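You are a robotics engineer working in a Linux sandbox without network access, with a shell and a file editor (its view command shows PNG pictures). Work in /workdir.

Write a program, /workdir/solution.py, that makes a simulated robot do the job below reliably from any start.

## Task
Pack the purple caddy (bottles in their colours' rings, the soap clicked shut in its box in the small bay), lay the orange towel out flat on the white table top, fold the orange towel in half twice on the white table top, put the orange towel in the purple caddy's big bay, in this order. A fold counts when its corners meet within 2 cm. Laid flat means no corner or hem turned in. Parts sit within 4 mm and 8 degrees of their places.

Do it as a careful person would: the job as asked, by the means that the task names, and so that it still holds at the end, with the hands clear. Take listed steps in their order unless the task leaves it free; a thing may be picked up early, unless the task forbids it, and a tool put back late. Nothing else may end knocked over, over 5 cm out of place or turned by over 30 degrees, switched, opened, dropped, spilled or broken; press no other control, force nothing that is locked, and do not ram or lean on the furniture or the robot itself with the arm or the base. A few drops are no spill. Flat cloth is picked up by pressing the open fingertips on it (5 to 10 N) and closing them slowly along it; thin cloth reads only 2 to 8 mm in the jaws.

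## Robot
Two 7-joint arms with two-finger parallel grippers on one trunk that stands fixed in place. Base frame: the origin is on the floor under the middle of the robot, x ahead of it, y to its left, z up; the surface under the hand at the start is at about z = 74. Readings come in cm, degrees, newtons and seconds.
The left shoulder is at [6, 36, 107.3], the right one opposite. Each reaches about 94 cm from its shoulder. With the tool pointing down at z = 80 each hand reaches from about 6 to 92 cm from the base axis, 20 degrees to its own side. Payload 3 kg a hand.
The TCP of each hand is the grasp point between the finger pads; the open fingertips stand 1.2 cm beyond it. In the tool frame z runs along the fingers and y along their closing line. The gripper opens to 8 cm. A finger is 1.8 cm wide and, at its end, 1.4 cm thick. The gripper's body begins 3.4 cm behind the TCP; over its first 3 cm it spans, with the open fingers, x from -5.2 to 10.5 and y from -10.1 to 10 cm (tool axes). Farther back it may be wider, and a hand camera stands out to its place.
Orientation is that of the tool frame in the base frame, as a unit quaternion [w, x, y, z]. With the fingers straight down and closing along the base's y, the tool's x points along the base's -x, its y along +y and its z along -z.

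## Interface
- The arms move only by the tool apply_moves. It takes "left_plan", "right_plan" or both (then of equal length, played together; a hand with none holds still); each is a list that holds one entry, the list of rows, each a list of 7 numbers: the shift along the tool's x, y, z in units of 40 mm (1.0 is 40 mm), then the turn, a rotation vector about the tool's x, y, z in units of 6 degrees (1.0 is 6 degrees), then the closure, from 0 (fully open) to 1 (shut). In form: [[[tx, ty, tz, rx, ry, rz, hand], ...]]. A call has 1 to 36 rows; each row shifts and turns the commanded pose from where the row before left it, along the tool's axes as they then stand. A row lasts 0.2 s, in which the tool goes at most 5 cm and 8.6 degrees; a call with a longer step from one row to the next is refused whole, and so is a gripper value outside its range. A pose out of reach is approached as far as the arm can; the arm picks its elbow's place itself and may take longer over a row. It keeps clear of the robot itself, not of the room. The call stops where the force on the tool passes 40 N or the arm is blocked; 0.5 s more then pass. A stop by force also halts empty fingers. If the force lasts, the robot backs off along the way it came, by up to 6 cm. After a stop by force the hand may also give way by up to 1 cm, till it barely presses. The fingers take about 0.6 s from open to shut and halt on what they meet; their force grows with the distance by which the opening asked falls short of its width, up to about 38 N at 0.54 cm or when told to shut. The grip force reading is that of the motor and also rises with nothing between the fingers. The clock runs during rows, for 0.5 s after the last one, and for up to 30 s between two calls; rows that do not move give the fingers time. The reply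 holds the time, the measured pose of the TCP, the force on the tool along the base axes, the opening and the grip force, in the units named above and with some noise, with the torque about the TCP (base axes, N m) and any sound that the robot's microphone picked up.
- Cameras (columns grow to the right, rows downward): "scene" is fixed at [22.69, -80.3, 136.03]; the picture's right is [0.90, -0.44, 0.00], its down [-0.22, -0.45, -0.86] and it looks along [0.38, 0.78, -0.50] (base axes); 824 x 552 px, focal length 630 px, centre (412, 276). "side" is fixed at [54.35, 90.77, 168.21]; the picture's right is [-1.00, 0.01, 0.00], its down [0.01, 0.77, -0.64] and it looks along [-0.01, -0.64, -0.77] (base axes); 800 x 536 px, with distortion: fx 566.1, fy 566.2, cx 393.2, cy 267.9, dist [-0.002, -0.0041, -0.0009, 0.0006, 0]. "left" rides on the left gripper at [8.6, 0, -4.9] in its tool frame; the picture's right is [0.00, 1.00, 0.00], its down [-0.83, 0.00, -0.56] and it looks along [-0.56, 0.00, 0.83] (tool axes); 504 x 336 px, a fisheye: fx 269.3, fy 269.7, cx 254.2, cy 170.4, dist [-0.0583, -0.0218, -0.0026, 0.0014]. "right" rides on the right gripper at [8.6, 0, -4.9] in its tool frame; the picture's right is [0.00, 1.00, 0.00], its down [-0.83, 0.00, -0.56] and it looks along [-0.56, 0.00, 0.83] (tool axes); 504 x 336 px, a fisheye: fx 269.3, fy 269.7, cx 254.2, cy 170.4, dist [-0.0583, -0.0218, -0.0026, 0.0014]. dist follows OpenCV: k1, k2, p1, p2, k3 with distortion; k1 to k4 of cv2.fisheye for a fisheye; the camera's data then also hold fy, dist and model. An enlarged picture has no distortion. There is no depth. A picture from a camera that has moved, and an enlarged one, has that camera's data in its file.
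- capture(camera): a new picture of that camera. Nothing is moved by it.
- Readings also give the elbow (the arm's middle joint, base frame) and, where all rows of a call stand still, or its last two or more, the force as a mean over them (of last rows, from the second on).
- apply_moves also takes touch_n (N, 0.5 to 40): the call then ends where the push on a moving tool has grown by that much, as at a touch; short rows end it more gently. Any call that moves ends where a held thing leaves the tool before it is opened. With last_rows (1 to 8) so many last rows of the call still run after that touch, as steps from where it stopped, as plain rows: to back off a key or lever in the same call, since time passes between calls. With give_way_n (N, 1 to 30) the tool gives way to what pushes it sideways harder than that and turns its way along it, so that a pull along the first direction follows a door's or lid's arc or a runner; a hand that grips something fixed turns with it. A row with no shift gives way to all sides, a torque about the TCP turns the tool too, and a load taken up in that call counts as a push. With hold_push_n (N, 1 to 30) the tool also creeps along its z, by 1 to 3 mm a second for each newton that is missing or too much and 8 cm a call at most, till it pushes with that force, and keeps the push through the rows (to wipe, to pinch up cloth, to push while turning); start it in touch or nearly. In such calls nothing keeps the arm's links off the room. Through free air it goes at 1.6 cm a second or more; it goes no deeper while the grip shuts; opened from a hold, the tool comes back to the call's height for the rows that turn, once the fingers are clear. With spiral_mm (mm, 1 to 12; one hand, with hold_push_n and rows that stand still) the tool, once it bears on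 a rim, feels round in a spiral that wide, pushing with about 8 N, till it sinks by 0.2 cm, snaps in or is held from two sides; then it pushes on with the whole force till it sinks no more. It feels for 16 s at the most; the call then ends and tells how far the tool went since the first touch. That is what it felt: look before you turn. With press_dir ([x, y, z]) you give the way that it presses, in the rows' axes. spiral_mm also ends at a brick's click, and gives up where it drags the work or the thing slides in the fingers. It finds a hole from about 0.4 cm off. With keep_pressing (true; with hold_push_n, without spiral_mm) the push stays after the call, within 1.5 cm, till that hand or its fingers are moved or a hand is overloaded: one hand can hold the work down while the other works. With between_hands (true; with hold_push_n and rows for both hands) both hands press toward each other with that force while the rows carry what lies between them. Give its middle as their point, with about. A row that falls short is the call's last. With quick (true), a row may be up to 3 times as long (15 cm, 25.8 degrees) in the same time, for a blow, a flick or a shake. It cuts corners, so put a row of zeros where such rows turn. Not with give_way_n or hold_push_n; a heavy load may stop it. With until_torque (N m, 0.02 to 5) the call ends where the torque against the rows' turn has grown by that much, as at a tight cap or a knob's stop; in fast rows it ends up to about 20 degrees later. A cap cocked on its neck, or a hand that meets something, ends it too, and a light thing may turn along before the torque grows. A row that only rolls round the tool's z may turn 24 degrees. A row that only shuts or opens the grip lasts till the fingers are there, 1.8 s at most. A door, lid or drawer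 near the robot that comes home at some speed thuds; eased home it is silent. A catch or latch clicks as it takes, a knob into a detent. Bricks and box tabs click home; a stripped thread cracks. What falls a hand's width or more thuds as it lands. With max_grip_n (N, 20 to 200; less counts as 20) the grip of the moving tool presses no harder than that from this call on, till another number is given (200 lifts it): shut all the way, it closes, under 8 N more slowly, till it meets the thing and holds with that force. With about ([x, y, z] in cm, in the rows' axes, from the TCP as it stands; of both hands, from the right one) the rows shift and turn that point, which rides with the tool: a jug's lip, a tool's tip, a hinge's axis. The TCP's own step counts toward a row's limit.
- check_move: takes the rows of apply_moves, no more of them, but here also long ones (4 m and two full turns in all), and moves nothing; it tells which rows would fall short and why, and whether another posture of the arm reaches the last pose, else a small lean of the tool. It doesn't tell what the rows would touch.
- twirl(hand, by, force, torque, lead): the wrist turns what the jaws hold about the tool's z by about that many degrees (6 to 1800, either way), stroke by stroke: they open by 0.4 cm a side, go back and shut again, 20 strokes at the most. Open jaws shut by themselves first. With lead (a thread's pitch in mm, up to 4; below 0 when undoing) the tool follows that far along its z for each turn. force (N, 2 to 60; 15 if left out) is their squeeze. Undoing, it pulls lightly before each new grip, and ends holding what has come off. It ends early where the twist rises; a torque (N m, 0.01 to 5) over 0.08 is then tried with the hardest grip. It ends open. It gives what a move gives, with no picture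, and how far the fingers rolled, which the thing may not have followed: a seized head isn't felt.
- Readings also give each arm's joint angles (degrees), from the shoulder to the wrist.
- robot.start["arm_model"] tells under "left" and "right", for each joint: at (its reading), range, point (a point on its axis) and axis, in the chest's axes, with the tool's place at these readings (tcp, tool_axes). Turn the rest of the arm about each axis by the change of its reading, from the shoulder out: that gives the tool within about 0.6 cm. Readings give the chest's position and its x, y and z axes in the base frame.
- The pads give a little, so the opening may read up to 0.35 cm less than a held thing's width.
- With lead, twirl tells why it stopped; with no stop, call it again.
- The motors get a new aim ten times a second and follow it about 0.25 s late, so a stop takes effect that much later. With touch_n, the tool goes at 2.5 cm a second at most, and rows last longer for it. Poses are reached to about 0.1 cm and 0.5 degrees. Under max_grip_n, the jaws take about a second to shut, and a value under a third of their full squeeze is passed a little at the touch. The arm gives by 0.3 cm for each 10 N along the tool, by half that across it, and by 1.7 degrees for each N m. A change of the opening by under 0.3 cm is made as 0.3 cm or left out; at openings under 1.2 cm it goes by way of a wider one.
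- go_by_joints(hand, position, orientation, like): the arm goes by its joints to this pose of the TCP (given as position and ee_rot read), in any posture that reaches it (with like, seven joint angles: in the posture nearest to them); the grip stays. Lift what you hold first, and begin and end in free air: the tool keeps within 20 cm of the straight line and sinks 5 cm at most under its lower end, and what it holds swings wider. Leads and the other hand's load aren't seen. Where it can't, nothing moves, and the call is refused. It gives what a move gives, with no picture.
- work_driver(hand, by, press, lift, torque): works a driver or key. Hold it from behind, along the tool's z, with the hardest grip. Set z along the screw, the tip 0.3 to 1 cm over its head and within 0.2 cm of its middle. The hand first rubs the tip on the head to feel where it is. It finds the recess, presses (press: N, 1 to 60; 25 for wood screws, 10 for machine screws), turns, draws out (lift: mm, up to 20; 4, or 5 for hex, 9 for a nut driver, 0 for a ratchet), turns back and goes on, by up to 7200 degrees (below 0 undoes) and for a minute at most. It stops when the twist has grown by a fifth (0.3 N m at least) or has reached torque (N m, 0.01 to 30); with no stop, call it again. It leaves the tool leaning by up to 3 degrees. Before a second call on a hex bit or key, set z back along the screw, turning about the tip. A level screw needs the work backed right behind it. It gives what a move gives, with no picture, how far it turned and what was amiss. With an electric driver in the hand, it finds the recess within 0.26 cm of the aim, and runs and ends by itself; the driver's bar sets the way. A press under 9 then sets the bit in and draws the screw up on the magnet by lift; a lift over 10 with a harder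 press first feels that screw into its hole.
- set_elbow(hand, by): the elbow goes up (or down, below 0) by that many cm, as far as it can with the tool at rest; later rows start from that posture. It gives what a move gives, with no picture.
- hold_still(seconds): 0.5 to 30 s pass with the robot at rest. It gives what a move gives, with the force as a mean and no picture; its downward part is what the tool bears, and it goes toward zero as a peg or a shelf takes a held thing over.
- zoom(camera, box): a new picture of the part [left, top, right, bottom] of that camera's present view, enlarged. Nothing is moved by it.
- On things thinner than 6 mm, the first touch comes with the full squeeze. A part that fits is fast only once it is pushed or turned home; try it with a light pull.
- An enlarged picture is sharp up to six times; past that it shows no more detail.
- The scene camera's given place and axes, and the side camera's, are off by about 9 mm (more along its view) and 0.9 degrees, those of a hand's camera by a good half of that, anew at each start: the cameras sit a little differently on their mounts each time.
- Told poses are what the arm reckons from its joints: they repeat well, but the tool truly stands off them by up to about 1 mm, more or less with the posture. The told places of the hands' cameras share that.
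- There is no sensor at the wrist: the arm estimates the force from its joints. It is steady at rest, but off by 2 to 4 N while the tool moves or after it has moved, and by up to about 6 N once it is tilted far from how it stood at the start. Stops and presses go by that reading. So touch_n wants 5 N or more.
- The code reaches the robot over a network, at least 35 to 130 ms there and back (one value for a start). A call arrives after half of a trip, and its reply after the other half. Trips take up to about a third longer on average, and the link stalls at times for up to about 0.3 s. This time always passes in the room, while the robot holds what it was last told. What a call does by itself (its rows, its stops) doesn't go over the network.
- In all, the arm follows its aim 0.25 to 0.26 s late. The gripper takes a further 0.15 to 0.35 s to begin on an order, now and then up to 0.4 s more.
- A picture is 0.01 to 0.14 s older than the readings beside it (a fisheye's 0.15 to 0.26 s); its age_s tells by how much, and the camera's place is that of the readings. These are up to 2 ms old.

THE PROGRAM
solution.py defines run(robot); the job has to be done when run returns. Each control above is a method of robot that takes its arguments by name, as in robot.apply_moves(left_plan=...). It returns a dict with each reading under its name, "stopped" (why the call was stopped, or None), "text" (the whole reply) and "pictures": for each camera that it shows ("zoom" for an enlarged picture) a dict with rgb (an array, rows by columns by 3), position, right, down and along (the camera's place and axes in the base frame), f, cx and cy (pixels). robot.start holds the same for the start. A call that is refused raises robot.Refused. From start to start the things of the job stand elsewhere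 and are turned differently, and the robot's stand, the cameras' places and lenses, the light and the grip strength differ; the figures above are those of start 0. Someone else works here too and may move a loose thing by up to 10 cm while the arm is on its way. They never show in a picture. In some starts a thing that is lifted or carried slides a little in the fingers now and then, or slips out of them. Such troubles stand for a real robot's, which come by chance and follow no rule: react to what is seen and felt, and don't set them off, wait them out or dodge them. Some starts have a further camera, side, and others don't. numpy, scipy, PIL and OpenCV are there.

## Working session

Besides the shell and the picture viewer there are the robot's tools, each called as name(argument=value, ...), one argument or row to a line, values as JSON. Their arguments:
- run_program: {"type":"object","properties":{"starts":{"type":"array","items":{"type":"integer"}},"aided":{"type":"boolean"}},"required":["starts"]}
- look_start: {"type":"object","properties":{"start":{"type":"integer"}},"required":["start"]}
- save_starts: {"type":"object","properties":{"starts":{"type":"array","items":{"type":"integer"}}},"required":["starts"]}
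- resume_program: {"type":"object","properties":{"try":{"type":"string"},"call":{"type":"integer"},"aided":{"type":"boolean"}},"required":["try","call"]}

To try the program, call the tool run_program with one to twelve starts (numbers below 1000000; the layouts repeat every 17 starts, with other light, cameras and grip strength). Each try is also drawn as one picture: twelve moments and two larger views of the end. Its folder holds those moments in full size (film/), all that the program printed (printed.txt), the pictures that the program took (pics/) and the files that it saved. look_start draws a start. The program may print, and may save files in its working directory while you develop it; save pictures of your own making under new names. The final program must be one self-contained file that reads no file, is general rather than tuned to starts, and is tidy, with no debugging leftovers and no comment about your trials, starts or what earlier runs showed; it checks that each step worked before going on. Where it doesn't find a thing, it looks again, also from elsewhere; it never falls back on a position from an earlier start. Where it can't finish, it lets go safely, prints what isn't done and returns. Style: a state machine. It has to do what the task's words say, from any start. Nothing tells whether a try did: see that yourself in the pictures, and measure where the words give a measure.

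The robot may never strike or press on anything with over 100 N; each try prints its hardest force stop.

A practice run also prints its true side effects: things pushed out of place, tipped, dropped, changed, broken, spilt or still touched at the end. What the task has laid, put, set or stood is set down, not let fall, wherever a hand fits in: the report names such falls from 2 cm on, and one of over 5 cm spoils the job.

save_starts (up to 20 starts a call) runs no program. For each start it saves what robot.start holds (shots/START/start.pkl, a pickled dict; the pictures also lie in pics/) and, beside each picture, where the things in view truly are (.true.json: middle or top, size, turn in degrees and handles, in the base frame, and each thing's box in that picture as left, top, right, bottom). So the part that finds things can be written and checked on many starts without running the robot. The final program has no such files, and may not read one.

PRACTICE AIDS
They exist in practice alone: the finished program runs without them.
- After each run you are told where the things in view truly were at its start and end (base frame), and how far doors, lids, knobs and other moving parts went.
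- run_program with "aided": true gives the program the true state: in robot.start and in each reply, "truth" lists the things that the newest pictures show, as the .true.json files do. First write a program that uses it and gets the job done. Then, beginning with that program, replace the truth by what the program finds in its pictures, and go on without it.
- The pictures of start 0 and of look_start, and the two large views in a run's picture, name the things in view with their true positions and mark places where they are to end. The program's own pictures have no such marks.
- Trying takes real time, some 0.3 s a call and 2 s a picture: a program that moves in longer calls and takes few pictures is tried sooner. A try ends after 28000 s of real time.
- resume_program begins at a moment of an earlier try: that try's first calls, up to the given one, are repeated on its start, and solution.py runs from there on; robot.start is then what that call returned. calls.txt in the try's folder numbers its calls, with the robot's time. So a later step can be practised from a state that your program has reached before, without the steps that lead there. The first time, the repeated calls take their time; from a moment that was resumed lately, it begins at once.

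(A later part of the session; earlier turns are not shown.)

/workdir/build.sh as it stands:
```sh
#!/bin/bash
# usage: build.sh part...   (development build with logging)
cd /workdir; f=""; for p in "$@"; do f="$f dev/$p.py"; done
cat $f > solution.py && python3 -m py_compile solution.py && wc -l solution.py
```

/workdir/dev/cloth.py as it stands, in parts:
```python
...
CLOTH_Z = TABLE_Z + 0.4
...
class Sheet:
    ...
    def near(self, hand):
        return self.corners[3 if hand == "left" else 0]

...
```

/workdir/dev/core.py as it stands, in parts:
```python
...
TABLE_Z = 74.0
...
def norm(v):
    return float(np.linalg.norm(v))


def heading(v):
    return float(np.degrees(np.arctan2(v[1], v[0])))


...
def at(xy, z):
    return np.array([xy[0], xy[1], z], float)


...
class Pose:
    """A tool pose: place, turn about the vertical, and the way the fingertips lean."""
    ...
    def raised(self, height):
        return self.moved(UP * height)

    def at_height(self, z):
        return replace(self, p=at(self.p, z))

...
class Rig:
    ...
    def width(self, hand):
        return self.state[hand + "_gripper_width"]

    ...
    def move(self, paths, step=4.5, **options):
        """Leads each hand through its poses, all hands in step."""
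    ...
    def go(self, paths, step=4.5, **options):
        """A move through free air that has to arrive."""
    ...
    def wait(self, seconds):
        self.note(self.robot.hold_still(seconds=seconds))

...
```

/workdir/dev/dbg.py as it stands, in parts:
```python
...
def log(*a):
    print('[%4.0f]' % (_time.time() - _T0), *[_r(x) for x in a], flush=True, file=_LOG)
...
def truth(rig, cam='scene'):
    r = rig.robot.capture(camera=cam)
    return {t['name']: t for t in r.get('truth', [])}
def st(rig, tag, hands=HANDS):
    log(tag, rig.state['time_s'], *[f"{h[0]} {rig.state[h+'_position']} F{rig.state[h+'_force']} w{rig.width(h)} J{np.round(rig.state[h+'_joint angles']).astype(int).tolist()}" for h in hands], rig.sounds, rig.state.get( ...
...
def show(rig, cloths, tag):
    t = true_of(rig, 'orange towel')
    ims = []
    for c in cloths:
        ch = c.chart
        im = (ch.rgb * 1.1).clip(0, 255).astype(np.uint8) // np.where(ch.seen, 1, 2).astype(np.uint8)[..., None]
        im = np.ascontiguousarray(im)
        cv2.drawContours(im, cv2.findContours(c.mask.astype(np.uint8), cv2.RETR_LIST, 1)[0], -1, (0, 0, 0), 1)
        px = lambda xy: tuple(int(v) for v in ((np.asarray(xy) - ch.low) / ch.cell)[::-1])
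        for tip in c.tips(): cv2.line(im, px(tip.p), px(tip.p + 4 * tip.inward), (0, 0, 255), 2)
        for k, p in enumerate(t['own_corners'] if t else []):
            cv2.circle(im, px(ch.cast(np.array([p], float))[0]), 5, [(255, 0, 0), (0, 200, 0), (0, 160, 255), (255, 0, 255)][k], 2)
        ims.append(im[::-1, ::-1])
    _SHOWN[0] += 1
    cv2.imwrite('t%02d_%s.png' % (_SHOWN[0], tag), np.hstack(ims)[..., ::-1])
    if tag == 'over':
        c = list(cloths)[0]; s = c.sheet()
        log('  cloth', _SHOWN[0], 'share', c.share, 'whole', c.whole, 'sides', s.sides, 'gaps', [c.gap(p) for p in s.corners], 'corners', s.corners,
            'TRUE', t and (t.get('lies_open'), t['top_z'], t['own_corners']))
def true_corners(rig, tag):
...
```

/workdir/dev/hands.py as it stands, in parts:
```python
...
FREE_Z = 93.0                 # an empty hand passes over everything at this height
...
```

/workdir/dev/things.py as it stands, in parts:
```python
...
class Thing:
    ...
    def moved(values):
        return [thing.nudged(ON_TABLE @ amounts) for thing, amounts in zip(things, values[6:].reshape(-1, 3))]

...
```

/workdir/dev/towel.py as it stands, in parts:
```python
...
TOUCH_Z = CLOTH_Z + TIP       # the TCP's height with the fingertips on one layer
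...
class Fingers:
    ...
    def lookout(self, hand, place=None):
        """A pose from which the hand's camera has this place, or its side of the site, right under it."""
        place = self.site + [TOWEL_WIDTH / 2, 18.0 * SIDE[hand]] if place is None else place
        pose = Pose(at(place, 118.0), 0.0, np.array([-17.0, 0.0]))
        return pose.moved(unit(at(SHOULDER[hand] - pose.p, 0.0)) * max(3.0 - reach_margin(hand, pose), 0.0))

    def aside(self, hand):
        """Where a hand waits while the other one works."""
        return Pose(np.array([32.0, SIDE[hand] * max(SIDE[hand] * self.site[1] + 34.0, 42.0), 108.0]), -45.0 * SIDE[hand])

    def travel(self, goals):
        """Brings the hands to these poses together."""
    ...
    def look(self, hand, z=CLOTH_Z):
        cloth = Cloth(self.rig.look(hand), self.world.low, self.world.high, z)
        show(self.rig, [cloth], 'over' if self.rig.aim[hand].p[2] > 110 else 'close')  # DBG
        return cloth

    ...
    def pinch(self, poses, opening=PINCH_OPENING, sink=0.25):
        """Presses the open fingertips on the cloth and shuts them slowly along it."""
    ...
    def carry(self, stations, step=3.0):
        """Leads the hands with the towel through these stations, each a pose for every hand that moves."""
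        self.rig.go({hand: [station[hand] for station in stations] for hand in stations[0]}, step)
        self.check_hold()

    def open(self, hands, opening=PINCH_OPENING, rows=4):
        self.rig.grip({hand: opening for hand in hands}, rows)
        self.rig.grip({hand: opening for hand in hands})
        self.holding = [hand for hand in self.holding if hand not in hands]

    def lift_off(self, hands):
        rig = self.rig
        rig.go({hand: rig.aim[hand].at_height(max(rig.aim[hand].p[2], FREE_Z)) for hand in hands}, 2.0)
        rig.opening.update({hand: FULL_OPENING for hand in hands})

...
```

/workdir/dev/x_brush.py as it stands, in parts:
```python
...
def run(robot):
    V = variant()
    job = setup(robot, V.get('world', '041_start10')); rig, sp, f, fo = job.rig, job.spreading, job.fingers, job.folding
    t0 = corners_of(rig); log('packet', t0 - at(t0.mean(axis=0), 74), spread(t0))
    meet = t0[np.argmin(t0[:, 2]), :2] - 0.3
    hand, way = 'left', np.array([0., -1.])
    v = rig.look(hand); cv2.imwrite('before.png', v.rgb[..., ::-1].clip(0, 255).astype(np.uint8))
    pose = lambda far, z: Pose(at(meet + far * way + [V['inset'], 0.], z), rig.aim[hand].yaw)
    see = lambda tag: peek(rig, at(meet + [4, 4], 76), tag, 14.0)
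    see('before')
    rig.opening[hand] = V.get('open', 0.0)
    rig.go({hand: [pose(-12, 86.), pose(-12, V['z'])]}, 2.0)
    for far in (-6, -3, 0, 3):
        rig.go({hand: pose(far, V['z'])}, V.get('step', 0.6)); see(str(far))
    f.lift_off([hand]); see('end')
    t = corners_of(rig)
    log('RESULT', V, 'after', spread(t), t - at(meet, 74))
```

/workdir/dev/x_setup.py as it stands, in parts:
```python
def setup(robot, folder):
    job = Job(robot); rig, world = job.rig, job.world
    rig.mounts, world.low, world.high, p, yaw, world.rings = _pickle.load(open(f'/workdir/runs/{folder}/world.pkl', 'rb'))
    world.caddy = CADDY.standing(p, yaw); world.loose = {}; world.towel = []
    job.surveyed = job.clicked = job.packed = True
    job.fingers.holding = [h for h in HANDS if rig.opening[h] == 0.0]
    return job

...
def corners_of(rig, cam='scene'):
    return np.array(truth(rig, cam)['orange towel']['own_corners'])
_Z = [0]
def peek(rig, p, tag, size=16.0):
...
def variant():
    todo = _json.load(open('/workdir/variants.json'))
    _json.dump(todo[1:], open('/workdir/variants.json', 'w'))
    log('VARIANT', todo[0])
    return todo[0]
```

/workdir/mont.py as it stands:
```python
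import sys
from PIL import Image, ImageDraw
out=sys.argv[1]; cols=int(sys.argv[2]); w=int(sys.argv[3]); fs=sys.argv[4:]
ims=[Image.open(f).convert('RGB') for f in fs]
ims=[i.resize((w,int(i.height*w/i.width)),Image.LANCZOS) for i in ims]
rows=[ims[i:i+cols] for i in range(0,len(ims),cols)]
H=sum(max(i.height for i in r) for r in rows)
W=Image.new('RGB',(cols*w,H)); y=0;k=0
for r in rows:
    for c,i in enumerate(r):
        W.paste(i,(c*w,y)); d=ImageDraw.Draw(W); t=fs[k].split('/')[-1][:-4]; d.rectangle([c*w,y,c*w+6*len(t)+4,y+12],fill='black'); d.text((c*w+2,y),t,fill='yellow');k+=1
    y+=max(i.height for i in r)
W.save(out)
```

View /tmp/m.png

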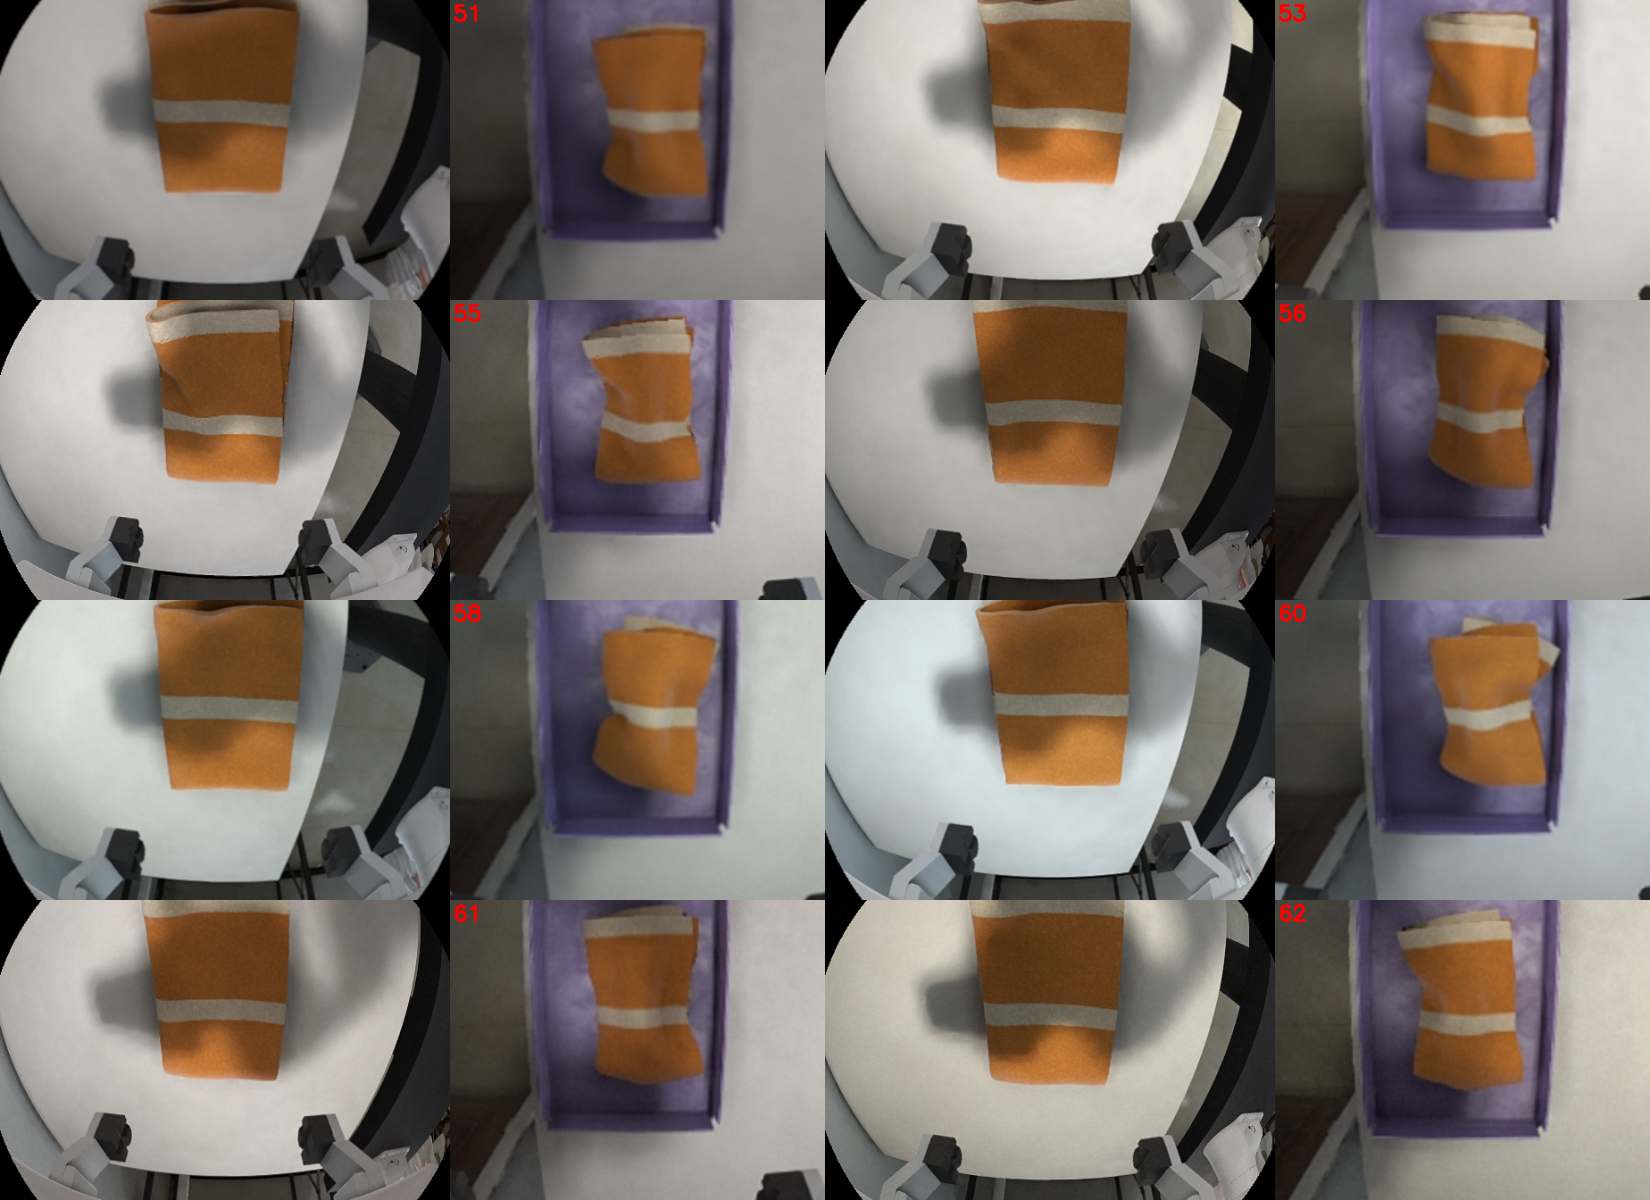

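```bash
cd /workdir; tail -3 runs/059_start10/calls.txt; cat > dev/x_cycle.py <<'E'

def spread(t):
    return max(norm((a - b)[:2]) for a in t for b in t)

def run(robot):
    V = variant()
    job = setup(robot, V.get('world', '041_start10')); rig, sp, f, fo = job.rig, job.spreading, job.fingers, job.folding
    hand, out = 'right', []
    f.travel({"left": f.aside("left")})
    for k in range(V.get('n', 2)):
        f.travel({hand: f.lookout(hand)})
        sheet = f.look(hand, CLOTH_Z + 1.0).sheet()
        u, v = sheet.left, sheet.ahead
        t0 = corners_of(rig)
        pose = Pose(at(sheet.near('right') + V['a'] * u + V['b'] * v, TOUCH_Z), heading(u) + V['spin'])
        f.travel({hand: pose.at_height(FREE_Z)})
        lean = V.get('lean', [0, 0]); 
        f.pinch({hand: replace(pose, lean=lean[0] * u + lean[1] * v)}, V.get('W', 8.0), V.get('sink', 0.25))
        jaws = rig.width(hand)
        see = (lambda tag: peek(rig, at(pose.p[:2] + (11.6 - V['a']) * u, (rig.aim[hand].p[2] + 72) / 2), tag, 20.0)) if V.get('see') and k == 0 else (lambda tag: None)
        see('pinched')
        path = [Pose(at(pose.p[:2] + du * u + dv * v, TABLE_Z + z), pose.yaw) for du, dv, z in V['path']]
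        f.carry([{hand: path[0]}], 1.5); rig.wait(1.0); see('lifted')
        f.carry([{hand: q} for q in path[1:-1]], 1.0)
        rig.move({hand: path[-1]}, 0.4, touch_n=V.get('touch', 6.0))
        st(rig, 'down', [hand]); see('down')
        t1 = corners_of(rig)
        if V.get('up'): rig.go({hand: rig.aim[hand].raised(V['up'])})
        f.open([hand], V.get('W', 8.0), V.get('rows', 4))
        if V.get('sweep'):
            q = rig.aim[hand]; rig.go({hand: [q.moved(at(du * u + dv * v, z)) for du, dv, z in V['sweep']]}, 0.4)
        f.lift_off([hand]); see('end')
        r = truth(rig)['orange towel']; t = np.array(r['own_corners'])
        out.append([jaws, spread(t0), spread(t1), spread(t), r.get('lies_open'), r['top_z']])
        log('cycle', out[-1], t - at(t.mean(axis=0), 74))
        if spread(t) > 4: break
    log('RESULT', V, out)
E
./build.sh core view things plan world hands survey packing cloth towel dbg job x_setup x_cycle; cat > variants.json <<'E'
[{"a":9.5,"b":4.8,"spin":0,"see":1,"path":[[0,4,18],[0,4,11],[0,2.5,8],[0,0.5,5.5],[0,0,3]]},
 {"a":3.2,"b":6.9,"spin":-90,"see":1,"sink":0.6,"path":[[10,0,27],[10,0,19],[5,0,11],[1,0,5.5],[0,0,3]]},
 {"a":9.5,"b":3.2,"spin":0,"see":1,"sink":0.6,"path":[[0,5,20],[0,5,12],[0,3,8.5],[0,0.5,5.5],[0,0,3]]}]
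E
```

```text
350 674.3 s capture
351 674.5 s zoom
352 674.6 s capture
2415 solution.py
```

resume_program(
  try="059_start10",
  call=352,
  aided=true,
)

```text
start 10: the program crashed; ended at 704 s after 14 calls; force stops 0; side effects: bc towel is still touched; picture: runs/061_start10/film.png
truly, at the start (base frame, cm): soap box middle [36.3, 16.4, 75.8], turned 89.0 degrees; soap bar middle [48.9, 10.4, 75.7], turned -120.0 degrees; shampoo bottle middle [27.6, 19.6, 79.5], turned 165.0 degrees; rinse bottle middle [61.0, 9.2, 79.5], turned -73.0 degrees; soap box lid middle [33.1, 4.7, 75.3], turned -167.0 degrees; orange towel middle [50.8, -20.5, 76.6], its own corners [[43.9, -11.3, 74.8], [51.8, -19.5, 74.3], [60.9, -31.7, 74.3], [45.8, -13.0, 78.8]], 22% lying open; white table top top [58.5, -17.5, 74.0], turned -90.0 degrees; purple caddy's big bay top [51.4, -50.0, 74.5], turned -90.0 degrees; bath caddy middle [48.0, -50.0, 76.9], turned -90.0 degrees; floor fan vanes middle [58.8, 51.9, 99.0], turned to 0.0 degrees (shut 0.0, open 180.0)
truly, at the end (base frame, cm): soap box middle [31.6, -43.8, 76.3], turned -90.0 degrees; shampoo bottle middle [31.7, -51.7, 80.0], turned 156.0 degrees; rinse bottle middle [31.5, -58.2, 80.0], turned -152.0 degrees; soap box lid middle [31.6, -43.8, 78.9], turned 90.0 degrees; orange towel middle [53.7, -14.6, 75.6], its own corners [[48.1, -24.7, 75.2], [48.1, -23.6, 75.9], [47.7, -24.2, 74.3], [47.7, -24.0, 75.0]], 21% lying open; white table top top [58.5, -17.5, 74.0], turned -90.0 degrees; purple caddy's big bay top [51.4, -50.0, 74.5], turned -90.0 degrees; floor fan vanes middle [58.8, 51.9, 99.0], turned to 0.0 degrees (shut 0.0, open 180.0); bath caddy middle [48.0, -50.0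, 76.9], turned -90.0 degrees
truly, parts that move: floor fan vanes turns from 0 (shut) to 180 (open) degrees: 0 at the start, 0 to 0 on the way, 0 at the end
Traceback (most recent call last):
  File "solution.py", line 2396, in run
    f.pinch({hand: replace(pose, lean=lean[0] * u + lean[1] * v)}, V.get('W', 8.0), V.get('sink', 0.25))
    ~~~~~~~^^^^^^^^^^^^^^^^^^^^^^^^^^^^^^^^^^^^^^^^^^^^^^^^^^^^^^^^^^^^^^^^^^^^^^^^^^^^^^^^^^^^^^^^^^^^^
  File "solution.py", line 1734, in pinch
    self.check_hold()
    ~~~~~~~~~~~~~~~^^
  File "solution.py", line 1739, in check_hold
    raise Setback(f"the {hand} hand has no hold of the towel")
<run_path>.Setback: the left hand has no hold of the towel
```

resume_program(
  try="059_start10",
  call=352,
  aided=true,
)

```text
start 10: the program crashed; ended at 703 s after 14 calls; force stops 0; side effects: bc towel is still touched; picture: runs/062_start10/film.png
truly, at the start (base frame, cm): soap box middle [36.3, 16.4, 75.8], turned 89.0 degrees; soap bar middle [48.9, 10.4, 75.7], turned -120.0 degrees; shampoo bottle middle [27.6, 19.6, 79.5], turned 165.0 degrees; rinse bottle middle [61.0, 9.2, 79.5], turned -73.0 degrees; soap box lid middle [33.1, 4.7, 75.3], turned -167.0 degrees; orange towel middle [50.8, -20.5, 76.6], its own corners [[43.9, -11.3, 74.8], [51.8, -19.5, 74.3], [60.9, -31.7, 74.3], [45.8, -13.0, 78.8]], 22% lying open; white table top top [58.5, -17.5, 74.0], turned -90.0 degrees; purple caddy's big bay top [51.4, -50.0, 74.5], turned -90.0 degrees; bath caddy middle [48.0, -50.0, 76.9], turned -90.0 degrees; floor fan vanes middle [58.8, 51.9, 99.0], turned to 0.0 degrees (shut 0.0, open 180.0)
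truly, at the end (base frame, cm): soap box middle [31.6, -43.8, 76.3], turned -90.0 degrees; shampoo bottle middle [31.7, -51.7, 80.0], turned 156.0 degrees; rinse bottle middle [31.5, -58.2, 80.0], turned -152.0 degrees; soap box lid middle [31.6, -43.8, 78.9], turned 90.0 degrees; orange towel middle [54.4, -16.2, 75.5], its own corners [[50.3, -26.2, 76.6], [49.2, -18.5, 80.5], [50.3, -25.9, 74.3], [50.0, -26.3, 76.0]], 21% lying open; white table top top [58.5, -17.5, 74.0], turned -90.0 degrees; purple caddy's big bay top [51.4, -50.0, 74.5], turned -90.0 degrees; bath caddy middle [48.0, -50.0, 76.9], turned -90.0 degrees; floor fan vanes middle [58.8, 51.9, 99.0], turned to 0.0 degrees (shut 0.0, open 180.0)
truly, parts that move: floor fan vanes turns from 0 (shut) to 180 (open) degrees: 0 at the start, 0 to 0 on the way, 0 at the end
Traceback (most recent call last):
  File "solution.py", line 2396, in run
    f.pinch({hand: replace(pose, lean=lean[0] * u + lean[1] * v)}, V.get('W', 8.0), V.get('sink', 0.25))
    ~~~~~~~^^^^^^^^^^^^^^^^^^^^^^^^^^^^^^^^^^^^^^^^^^^^^^^^^^^^^^^^^^^^^^^^^^^^^^^^^^^^^^^^^^^^^^^^^^^^^
  File "solution.py", line 1734, in pinch
    self.check_hold()
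    ~~~~~~~~~~~~~~~^^
  File "solution.py", line 1739, in check_hold
    raise Setback(f"the {hand} hand has no hold of the towel")
<run_path>.Setback: the left hand has no hold of the towel
```

resume_program(
  try="059_start10",
  call=352,
  aided=true,
)

```text
start 10: the program crashed; ended at 703 s after 14 calls; force stops 0; side effects: bc towel is still touched; picture: runs/063_start10/film.png
truly, at the start (base frame, cm): soap box middle [36.3, 16.4, 75.8], turned 89.0 degrees; soap bar middle [48.9, 10.4, 75.7], turned -120.0 degrees; shampoo bottle middle [27.6, 19.6, 79.5], turned 165.0 degrees; rinse bottle middle [61.0, 9.2, 79.5], turned -73.0 degrees; soap box lid middle [33.1, 4.7, 75.3], turned -167.0 degrees; orange towel middle [50.8, -20.5, 76.6], its own corners [[43.9, -11.3, 74.8], [51.8, -19.5, 74.3], [60.9, -31.7, 74.3], [45.8, -13.0, 78.8]], 22% lying open; white table top top [58.5, -17.5, 74.0], turned -90.0 degrees; purple caddy's big bay top [51.4, -50.0, 74.5], turned -90.0 degrees; bath caddy middle [48.0, -50.0, 76.9], turned -90.0 degrees; floor fan vanes middle [58.8, 51.9, 99.0], turned to 0.0 degrees (shut 0.0, open 180.0)
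truly, at the end (base frame, cm): soap box middle [31.6, -43.8, 76.3], turned -90.0 degrees; shampoo bottle middle [31.7, -51.7, 80.0], turned 156.0 degrees; rinse bottle middle [31.5, -58.2, 80.0], turned -152.0 degrees; soap box lid middle [31.6, -43.8, 78.9], turned 90.0 degrees; orange towel middle [52.8, -14.8, 75.5], its own corners [[46.2, -24.2, 76.0], [46.5, -22.8, 76.8], [46.0, -24.0, 74.6], [46.1, -23.2, 75.7]], 22% lying open; white table top top [58.5, -17.5, 74.0], turned -90.0 degrees; purple caddy's big bay top [51.4, -50.0, 74.5], turned -90.0 degrees; floor fan vanes middle [58.8, 51.9, 99.0], turned to 0.0 degrees (shut 0.0, open 180.0); bath caddy middle [48.0, -50.0, 76.9], turned -90.0 degrees
truly, parts that move: floor fan vanes turns from 0 (shut) to 180 (open) degrees: 0 at the start, 0 to 0 on the way, 0 at the end
Traceback (most recent call last):
  File "solution.py", line 2396, in run
    f.pinch({hand: replace(pose, lean=lean[0] * u + lean[1] * v)}, V.get('W', 8.0), V.get('sink', 0.25))
    ~~~~~~~^^^^^^^^^^^^^^^^^^^^^^^^^^^^^^^^^^^^^^^^^^^^^^^^^^^^^^^^^^^^^^^^^^^^^^^^^^^^^^^^^^^^^^^^^^^^^
  File "solution.py", line 1734, in pinch
    self.check_hold()
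    ~~~~~~~~~~~~~~~^^
  File "solution.py", line 1739, in check_hold
    raise Setback(f"the {hand} hand has no hold of the towel")
<run_path>.Setback: the left hand has no hold of the towel
```

```bash
cd /workdir; for r in 061 062 063; do sed -E 's/ J\[[^]]*\]//g; s/, /,/g' runs/${r}_start10/log.txt | grep "cycle\|VARI" | cut -c1-230; done; python3 mont.py /tmp/m.png 4 420 runs/06[123]_start10/z*.png
```

```text
[  22] VARIANT {'a': 9.5,'b': 4.8,'spin': 0,'see': 1,'path': [[0,4,18],[0,4,11],[0,2.5,8],[0,0.5,5.5],[0,0,3]]}
[   0] VARIANT {'a': 3.2,'b': 6.9,'spin': -90,'see': 1,'sink': 0.6,'path': [[10,0,27],[10,0,19],[5,0,11],[1,0,5.5],[0,0,3]]}
[   1] VARIANT {'a': 9.5,'b': 3.2,'spin': 0,'see': 1,'sink': 0.6,'path': [[0,5,20],[0,5,12],[0,3,8.5],[0,0.5,5.5],[0,0,3]]}Traceback (most recent call last):
  File "/workdir/mont.py", line 4, in <module>
    ims=[Image.open(f).convert('RGB') for f in fs]
         ~~~~~~~~~~^^^
    fp = builtins.open(filename, "rb")
FileNotFoundError: [Errno 2] No such file or directory: 'runs/06[123]_start10/z*.png'
```

View /tmp/m.png

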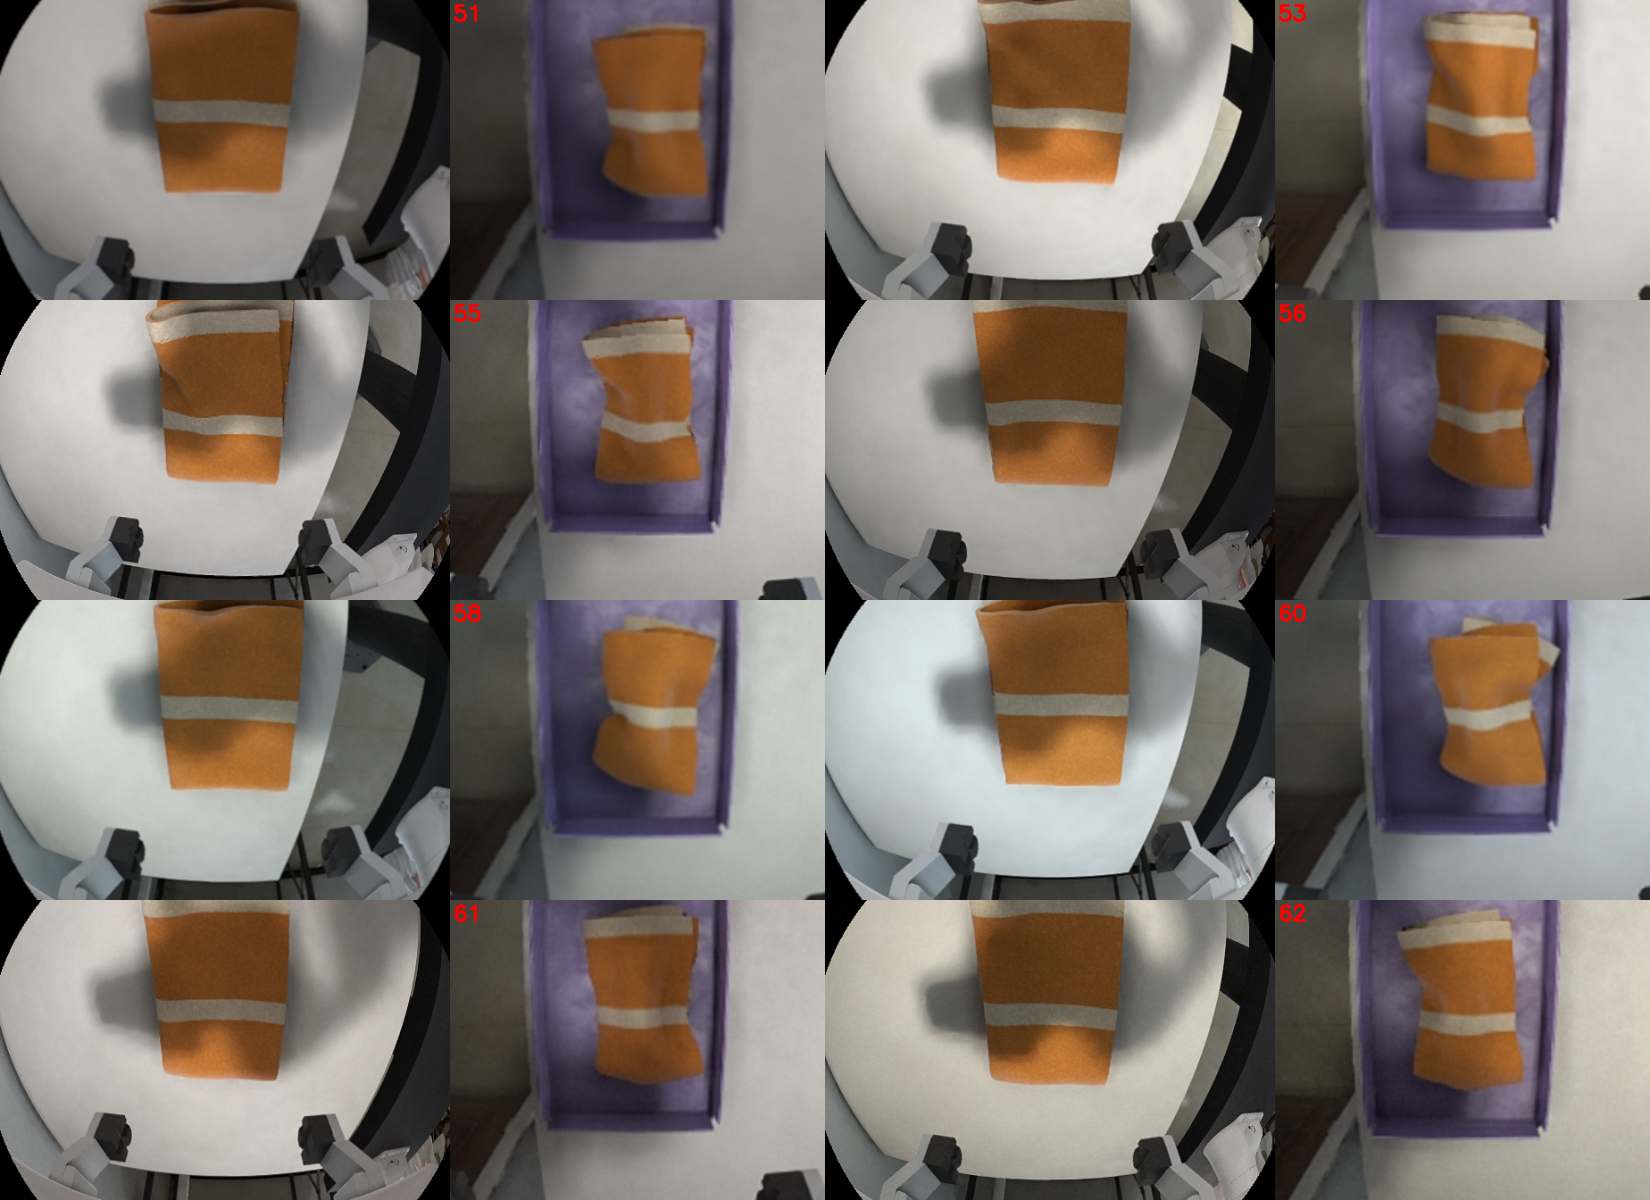

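```bash
cd /workdir; sed -i "s/    hand, out = 'right', \[\]/    hand, out = 'right', []; f.holding = []; rig.opening['left'] = 8.0/" dev/x_cycle.py; ./build.sh core view things plan world hands survey packing cloth towel dbg job x_setup x_cycle; cat > variants.json <<'E'
[{"a":9.5,"b":4.8,"spin":0,"see":1,"path":[[0,4,18],[0,4,11],[0,2.5,8],[0,0.5,5.5],[0,0,3]]},
 {"a":9.5,"b":3.2,"spin":0,"see":1,"sink":0.6,"path":[[0,5,20],[0,5,12],[0,3,8.5],[0,0.5,5.5],[0,0,3]]}]
E
```

```text
2415 solution.py
```

resume_program(
  try="059_start10",
  call=352,
  aided=true,
)

```text
start 10: the program ran to its end; ended at 767 s after 46 calls; force stops 0; side effects: none; picture: runs/064_start10/film.png
truly, at the start (base frame, cm): soap box middle [36.3, 16.4, 75.8], turned 89.0 degrees; soap bar middle [48.9, 10.4, 75.7], turned -120.0 degrees; shampoo bottle middle [27.6, 19.6, 79.5], turned 165.0 degrees; rinse bottle middle [61.0, 9.2, 79.5], turned -73.0 degrees; soap box lid middle [33.1, 4.7, 75.3], turned -167.0 degrees; orange towel middle [50.8, -20.5, 76.6], its own corners [[43.9, -11.3, 74.8], [51.8, -19.5, 74.3], [60.9, -31.7, 74.3], [45.8, -13.0, 78.8]], 22% lying open; white table top top [58.5, -17.5, 74.0], turned -90.0 degrees; purple caddy's big bay top [51.4, -50.0, 74.5], turned -90.0 degrees; bath caddy middle [48.0, -50.0, 76.9], turned -90.0 degrees; floor fan vanes middle [58.8, 51.9, 99.0], turned to 0.0 degrees (shut 0.0, open 180.0)
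truly, at the end (base frame, cm): soap box middle [31.6, -43.8, 76.3], turned -90.0 degrees; shampoo bottle middle [31.7, -51.7, 80.0], turned 156.0 degrees; rinse bottle middle [31.5, -58.2, 80.0], turned -152.0 degrees; soap box lid middle [31.6, -43.8, 78.9], turned 90.0 degrees; orange towel middle [52.8, -15.3, 76.0], its own corners [[47.9, -26.0, 75.7], [47.5, -25.1, 76.4], [49.9, -24.6, 74.3], [47.1, -24.7, 75.6]], 22% lying open; white table top top [58.5, -17.5, 74.0], turned -90.0 degrees; purple caddy's big bay top [51.4, -50.0, 74.5], turned -90.0 degrees; floor fan vanes middle [58.8, 51.9, 99.0], turned to 0.0 degrees (shut 0.0, open 180.0); bath caddy middle [48.0, -50.0, 76.9], turned -90.0 degrees
truly, parts that move: floor fan vanes turns from 0 (shut) to 180 (open) degrees: 0 at the start, 0 to 0 on the way, 0 at the end
```

resume_program(
  try="059_start10",
  call=352,
  aided=true,
)

```text
start 10: the program ran to its end; ended at 766 s after 46 calls; force stops 0; side effects: none; picture: runs/065_start10/film.png
truly, at the start (base frame, cm): soap box middle [36.3, 16.4, 75.8], turned 89.0 degrees; soap bar middle [48.9, 10.4, 75.7], turned -120.0 degrees; shampoo bottle middle [27.6, 19.6, 79.5], turned 165.0 degrees; rinse bottle middle [61.0, 9.2, 79.5], turned -73.0 degrees; soap box lid middle [33.1, 4.7, 75.3], turned -167.0 degrees; orange towel middle [50.8, -20.5, 76.6], its own corners [[43.9, -11.3, 74.8], [51.8, -19.5, 74.3], [60.9, -31.7, 74.3], [45.8, -13.0, 78.8]], 22% lying open; white table top top [58.5, -17.5, 74.0], turned -90.0 degrees; purple caddy's big bay top [51.4, -50.0, 74.5], turned -90.0 degrees; bath caddy middle [48.0, -50.0, 76.9], turned -90.0 degrees; floor fan vanes middle [58.8, 51.9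, 99.0], turned to 0.0 degrees (shut 0.0, open 180.0)
truly, at the end (base frame, cm): soap box middle [31.6, -43.8, 76.3], turned -90.0 degrees; shampoo bottle middle [31.7, -51.7, 80.0], turned 156.0 degrees; rinse bottle middle [31.5, -58.2, 80.0], turned -152.0 degrees; soap box lid middle [31.6, -43.8, 78.9], turned 90.0 degrees; orange towel middle [53.3, -14.9, 75.6], its own corners [[46.5, -25.6, 75.4], [46.0, -24.0, 75.9], [47.7, -25.6, 74.3], [46.8, -25.5, 74.9]], 25% lying open; white table top top [58.5, -17.5, 74.0], turned -90.0 degrees; purple caddy's big bay top [51.4, -50.0, 74.5], turned -90.0 degrees; floor fan vanes middle [58.8, 51.9, 99.0], turned to 0.0 degrees (shut 0.0, open 180.0); bath caddy middle [48.0, -50.0, 76.9], turned -90.0 degrees
truly, parts that move: floor fan vanes turns from 0 (shut) to 180 (open) degrees: 0 at the start, 0 to 0 on the way, 0 at the end
```

```bash
cd /workdir; cat > cy.sh <<'E'
#!/bin/bash
f=""; for r in "$@"; do sed -E 's/ J\[[^]]*\]//g; s/, /,/g' runs/${r}_start*/log.txt | grep "cycle\|VARI" | cut -c8-230; f="$f $(ls runs/${r}_start*/z*.png 2>/dev/null)"; done; rm -f /tmp/m.png; python3 mont.py /tmp/m.png 4 400 $f
E
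chmod +x cy.sh; ./cy.sh 064 065
```

```text
VARIANT {'a': 9.5,'b': 4.8,'spin': 0,'see': 1,'path': [[0,4,18],[0,4,11],[0,2.5,8],[0,0.5,5.5],[0,0,3]]}
cycle [1.64,1.3,2.1,3.01,0.22,79.5] [[-0.17,-0.78,0.6],[-0.67,0.42,1.4],[1.93,0.02,0.3],[-1.07,0.32,0.6]]
cycle [1.76,3.01,2.24,2.8,0.22,79.7] [[-0.2,-0.9,1.7],[-0.6,0.0,2.4],[1.8,0.5,0.3],[-1.0,0.4,1.6]]
VARIANT {'a': 9.5,'b': 3.2,'spin': 0,'see': 1,'sink': 0.6,'path': [[0,5,20],[0,5,12],[0,3,8.5],[0,0.5,5.5],[0,0,3]]}
cycle [1.72,1.3,2.61,2.36,0.25,78.2] [[0.0,-0.37,1.4],[-1.0,1.03,1.7],[0.9,-0.37,0.3],[0.1,-0.27,0.8]]
cycle [1.48,2.36,2.21,2.33,0.25,78.4] [[-0.25,-0.43,1.4],[-0.75,1.18,1.9],[0.95,-0.43,0.3],[0.05,-0.32,0.9]]
```

View /tmp/m.png

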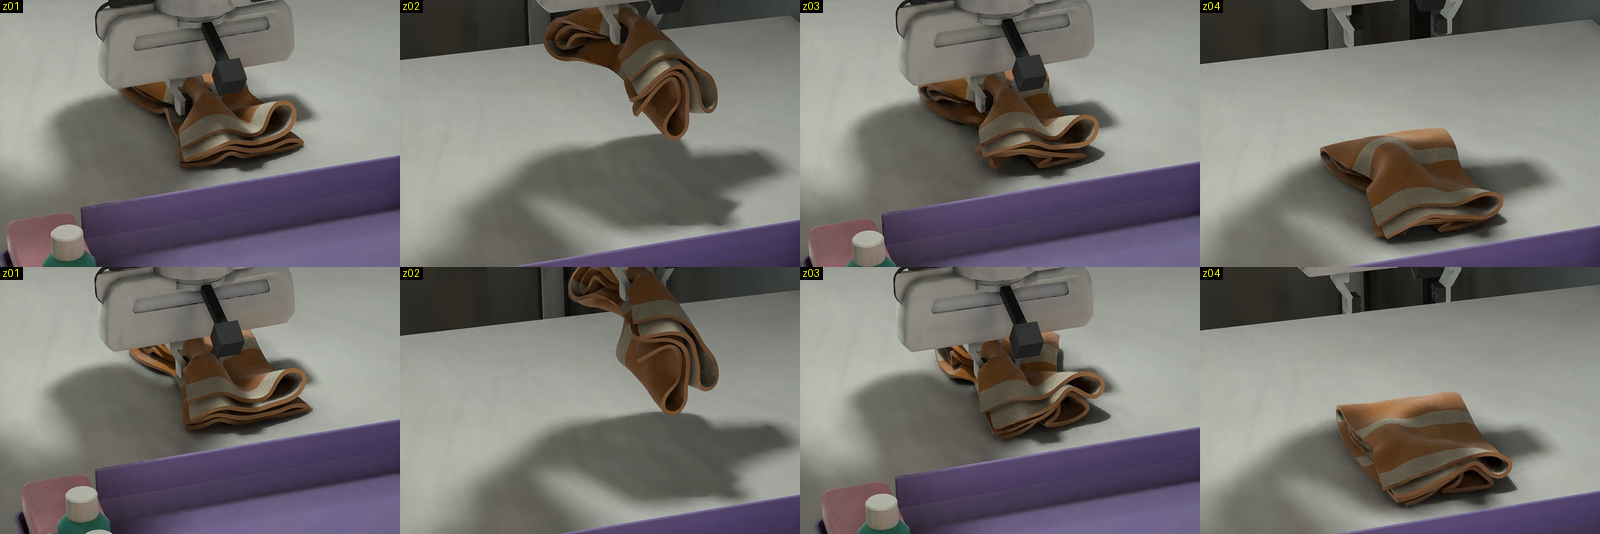

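```bash
cd /workdir; cat > variants.json <<'E'
[{"a":9.5,"b":3.2,"spin":0,"see":1,"sink":0.6,"n":3,"path":[[0,11,20],[0,11,11.5],[0,8,10.3],[0,0.5,5.5],[0,0,3]]},
 {"a":11.5,"b":2.5,"spin":0,"see":1,"sink":0.6,"n":3,"path":[[0,11,20],[0,11,12],[0,8,10.8],[0,0.5,5.5],[0,0,3]]}]
E
```

```text
(no output)
```

resume_program(
  try="059_start10",
  call=352,
  aided=true,
)

```text
start 10: the program ran to its end; ended at 806 s after 65 calls; force stops 0; side effects: none; picture: runs/066_start10/film.png
truly, at the start (base frame, cm): soap box middle [36.3, 16.4, 75.8], turned 89.0 degrees; soap bar middle [48.9, 10.4, 75.7], turned -120.0 degrees; shampoo bottle middle [27.6, 19.6, 79.5], turned 165.0 degrees; rinse bottle middle [61.0, 9.2, 79.5], turned -73.0 degrees; soap box lid middle [33.1, 4.7, 75.3], turned -167.0 degrees; orange towel middle [50.8, -20.5, 76.6], its own corners [[43.9, -11.3, 74.8], [51.8, -19.5, 74.3], [60.9, -31.7, 74.3], [45.8, -13.0, 78.8]], 22% lying open; white table top top [58.5, -17.5, 74.0], turned -90.0 degrees; purple caddy's big bay top [51.4, -50.0, 74.5], turned -90.0 degrees; bath caddy middle [48.0, -50.0, 76.9], turned -90.0 degrees; floor fan vanes middle [58.8, 51.9, 99.0], turned to 0.0 degrees (shut 0.0, open 180.0)
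truly, at the end (base frame, cm): soap box middle [31.6, -43.8, 76.3], turned -90.0 degrees; shampoo bottle middle [31.7, -51.7, 80.0], turned 156.0 degrees; rinse bottle middle [31.5, -58.2, 80.0], turned -152.0 degrees; soap box lid middle [31.6, -43.8, 78.9], turned 90.0 degrees; orange towel middle [53.3, -14.9, 75.3], its own corners [[45.8, -25.4, 75.5], [45.9, -23.8, 76.0], [46.6, -24.7, 74.3], [46.7, -25.6, 74.9]], 25% lying open; white table top top [58.5, -17.5, 74.0], turned -90.0 degrees; purple caddy's big bay top [51.4, -50.0, 74.5], turned -90.0 degrees; floor fan vanes middle [58.8, 51.9, 99.0], turned to 0.0 degrees (shut 0.0, open 180.0); bath caddy middle [48.0, -50.0, 76.9], turned -90.0 degrees
truly, parts that move: floor fan vanes turns from 0 (shut) to 180 (open) degrees: 0 at the start, 0 to 0 on the way, 0 at the end
```

resume_program(
  try="059_start10",
  call=352,
  aided=true,
)

```text
start 10: the program ran to its end; ended at 723 s after 27 calls; force stops 0; side effects: none; picture: runs/067_start10/film.png
truly, at the start (base frame, cm): soap box middle [36.3, 16.4, 75.8], turned 89.0 degrees; soap bar middle [48.9, 10.4, 75.7], turned -120.0 degrees; shampoo bottle middle [27.6, 19.6, 79.5], turned 165.0 degrees; rinse bottle middle [61.0, 9.2, 79.5], turned -73.0 degrees; soap box lid middle [33.1, 4.7, 75.3], turned -167.0 degrees; orange towel middle [50.8, -20.5, 76.6], its own corners [[43.9, -11.3, 74.8], [51.8, -19.5, 74.3], [60.9, -31.7, 74.3], [45.8, -13.0, 78.8]], 22% lying open; white table top top [58.5, -17.5, 74.0], turned -90.0 degrees; purple caddy's big bay top [51.4, -50.0, 74.5], turned -90.0 degrees; bath caddy middle [48.0, -50.0, 76.9], turned -90.0 degrees; floor fan vanes middle [58.8, 51.9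, 99.0], turned to 0.0 degrees (shut 0.0, open 180.0)
truly, at the end (base frame, cm): soap box middle [31.6, -43.8, 76.3], turned -90.0 degrees; shampoo bottle middle [31.7, -51.7, 80.0], turned 156.0 degrees; rinse bottle middle [31.5, -58.2, 80.0], turned -152.0 degrees; soap box lid middle [31.6, -43.8, 78.9], turned 90.0 degrees; orange towel middle [54.0, -13.8, 75.5], its own corners [[48.2, -22.2, 74.3], [46.7, -24.3, 74.6], [48.7, -20.9, 74.3], [52.1, -19.9, 74.7]], 25% lying open; white table top top [58.5, -17.5, 74.0], turned -90.0 degrees; purple caddy's big bay top [51.4, -50.0, 74.5], turned -90.0 degrees; floor fan vanes middle [58.8, 51.9, 99.0], turned to 0.0 degrees (shut 0.0, open 180.0); bath caddy middle [48.0, -50.0, 76.9], turned -90.0 degrees
truly, parts that move: floor fan vanes turns from 0 (shut) to 180 (open) degrees: 0 at the start, 0 to 0 on the way, 0 at the end
```

```bash
cd /workdir; ./cy.sh 066 067
```

```text
VARIANT {'a': 9.5,'b': 3.2,'spin': 0,'see': 1,'sink': 0.6,'n': 3,'path': [[0,11,20],[0,11,11.5],[0,8,10.3],[0,0.5,5.5],[0,0,3]]}
cycle [1.33,1.3,1.35,2.21,0.26,77.7] [[0.4,-0.95,1.0],[-0.3,1.15,1.9],[-0.1,0.05,0.3],[0.0,-0.25,0.9]]
cycle [1.36,2.21,2.84,2.25,0.27,77.6] [[-0.28,-0.62,1.5],[-0.68,1.28,2.0],[0.42,-0.02,0.3],[0.52,-0.62,0.9]]
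cycle [1.52,2.25,1.61,1.97,0.25,77.6] [[-0.45,-0.52,1.5],[-0.35,1.07,2.0],[0.35,0.18,0.3],[0.45,-0.73,0.9]]
VARIANT {'a': 11.5,'b': 2.5,'spin': 0,'see': 1,'sink': 0.6,'n': 3,'path': [[0,11,20],[0,11,12],[0,8,10.8],[0,0.5,5.5],[0,0,3]]}
cycle [1.01,1.3,6.19,6.97,0.25,78.6] [[-0.73,-0.37,0.3],[-2.23,-2.47,0.6],[-0.23,0.93,0.3],[3.17,1.93,0.7]]
```

View /tmp/m.png

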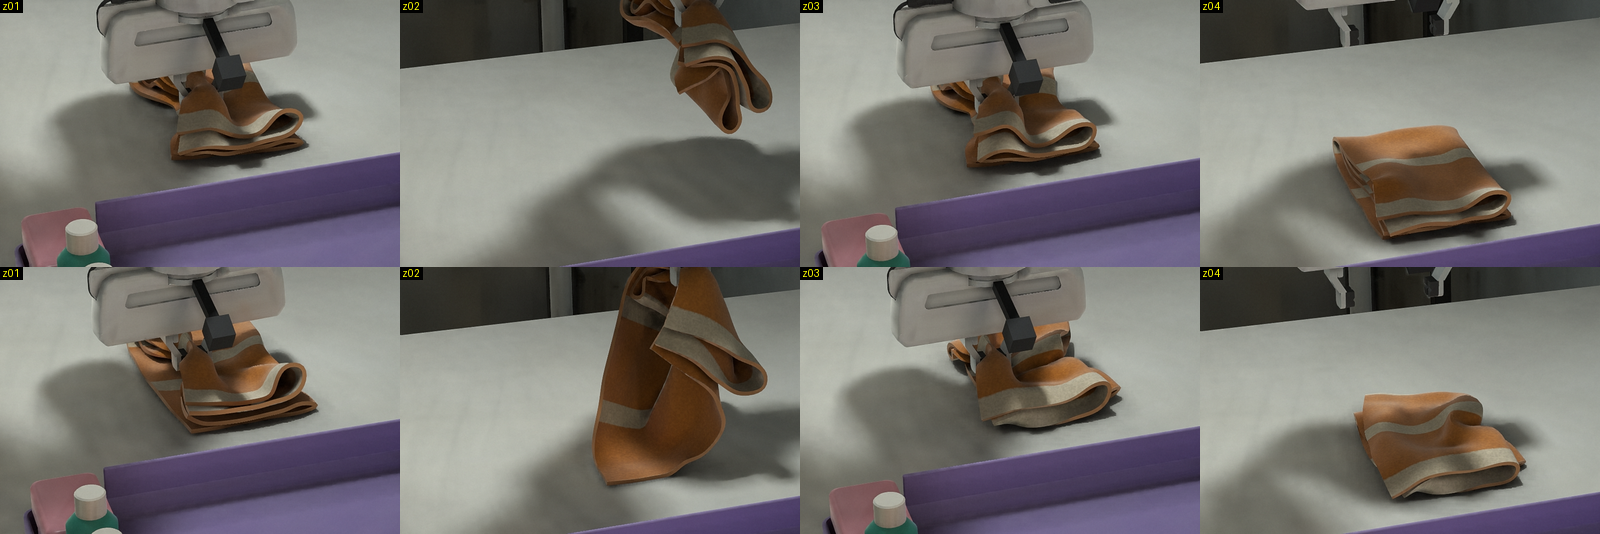

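```bash
cd /workdir; cat > variants.json <<'E'
[{"a":11.5,"b":4.3,"spin":0,"see":1,"n":3,"path":[[0,11,20],[0,11,11.5],[0,8,10.3],[0,0.5,5.5],[0,0,3]]},
 {"a":8,"b":4.3,"spin":0,"see":1,"n":3,"path":[[3,11,22],[3,11,12],[2,8,10.8],[0,0.5,5.5],[0,0,3]]}]
E
```

```text
(no output)
```

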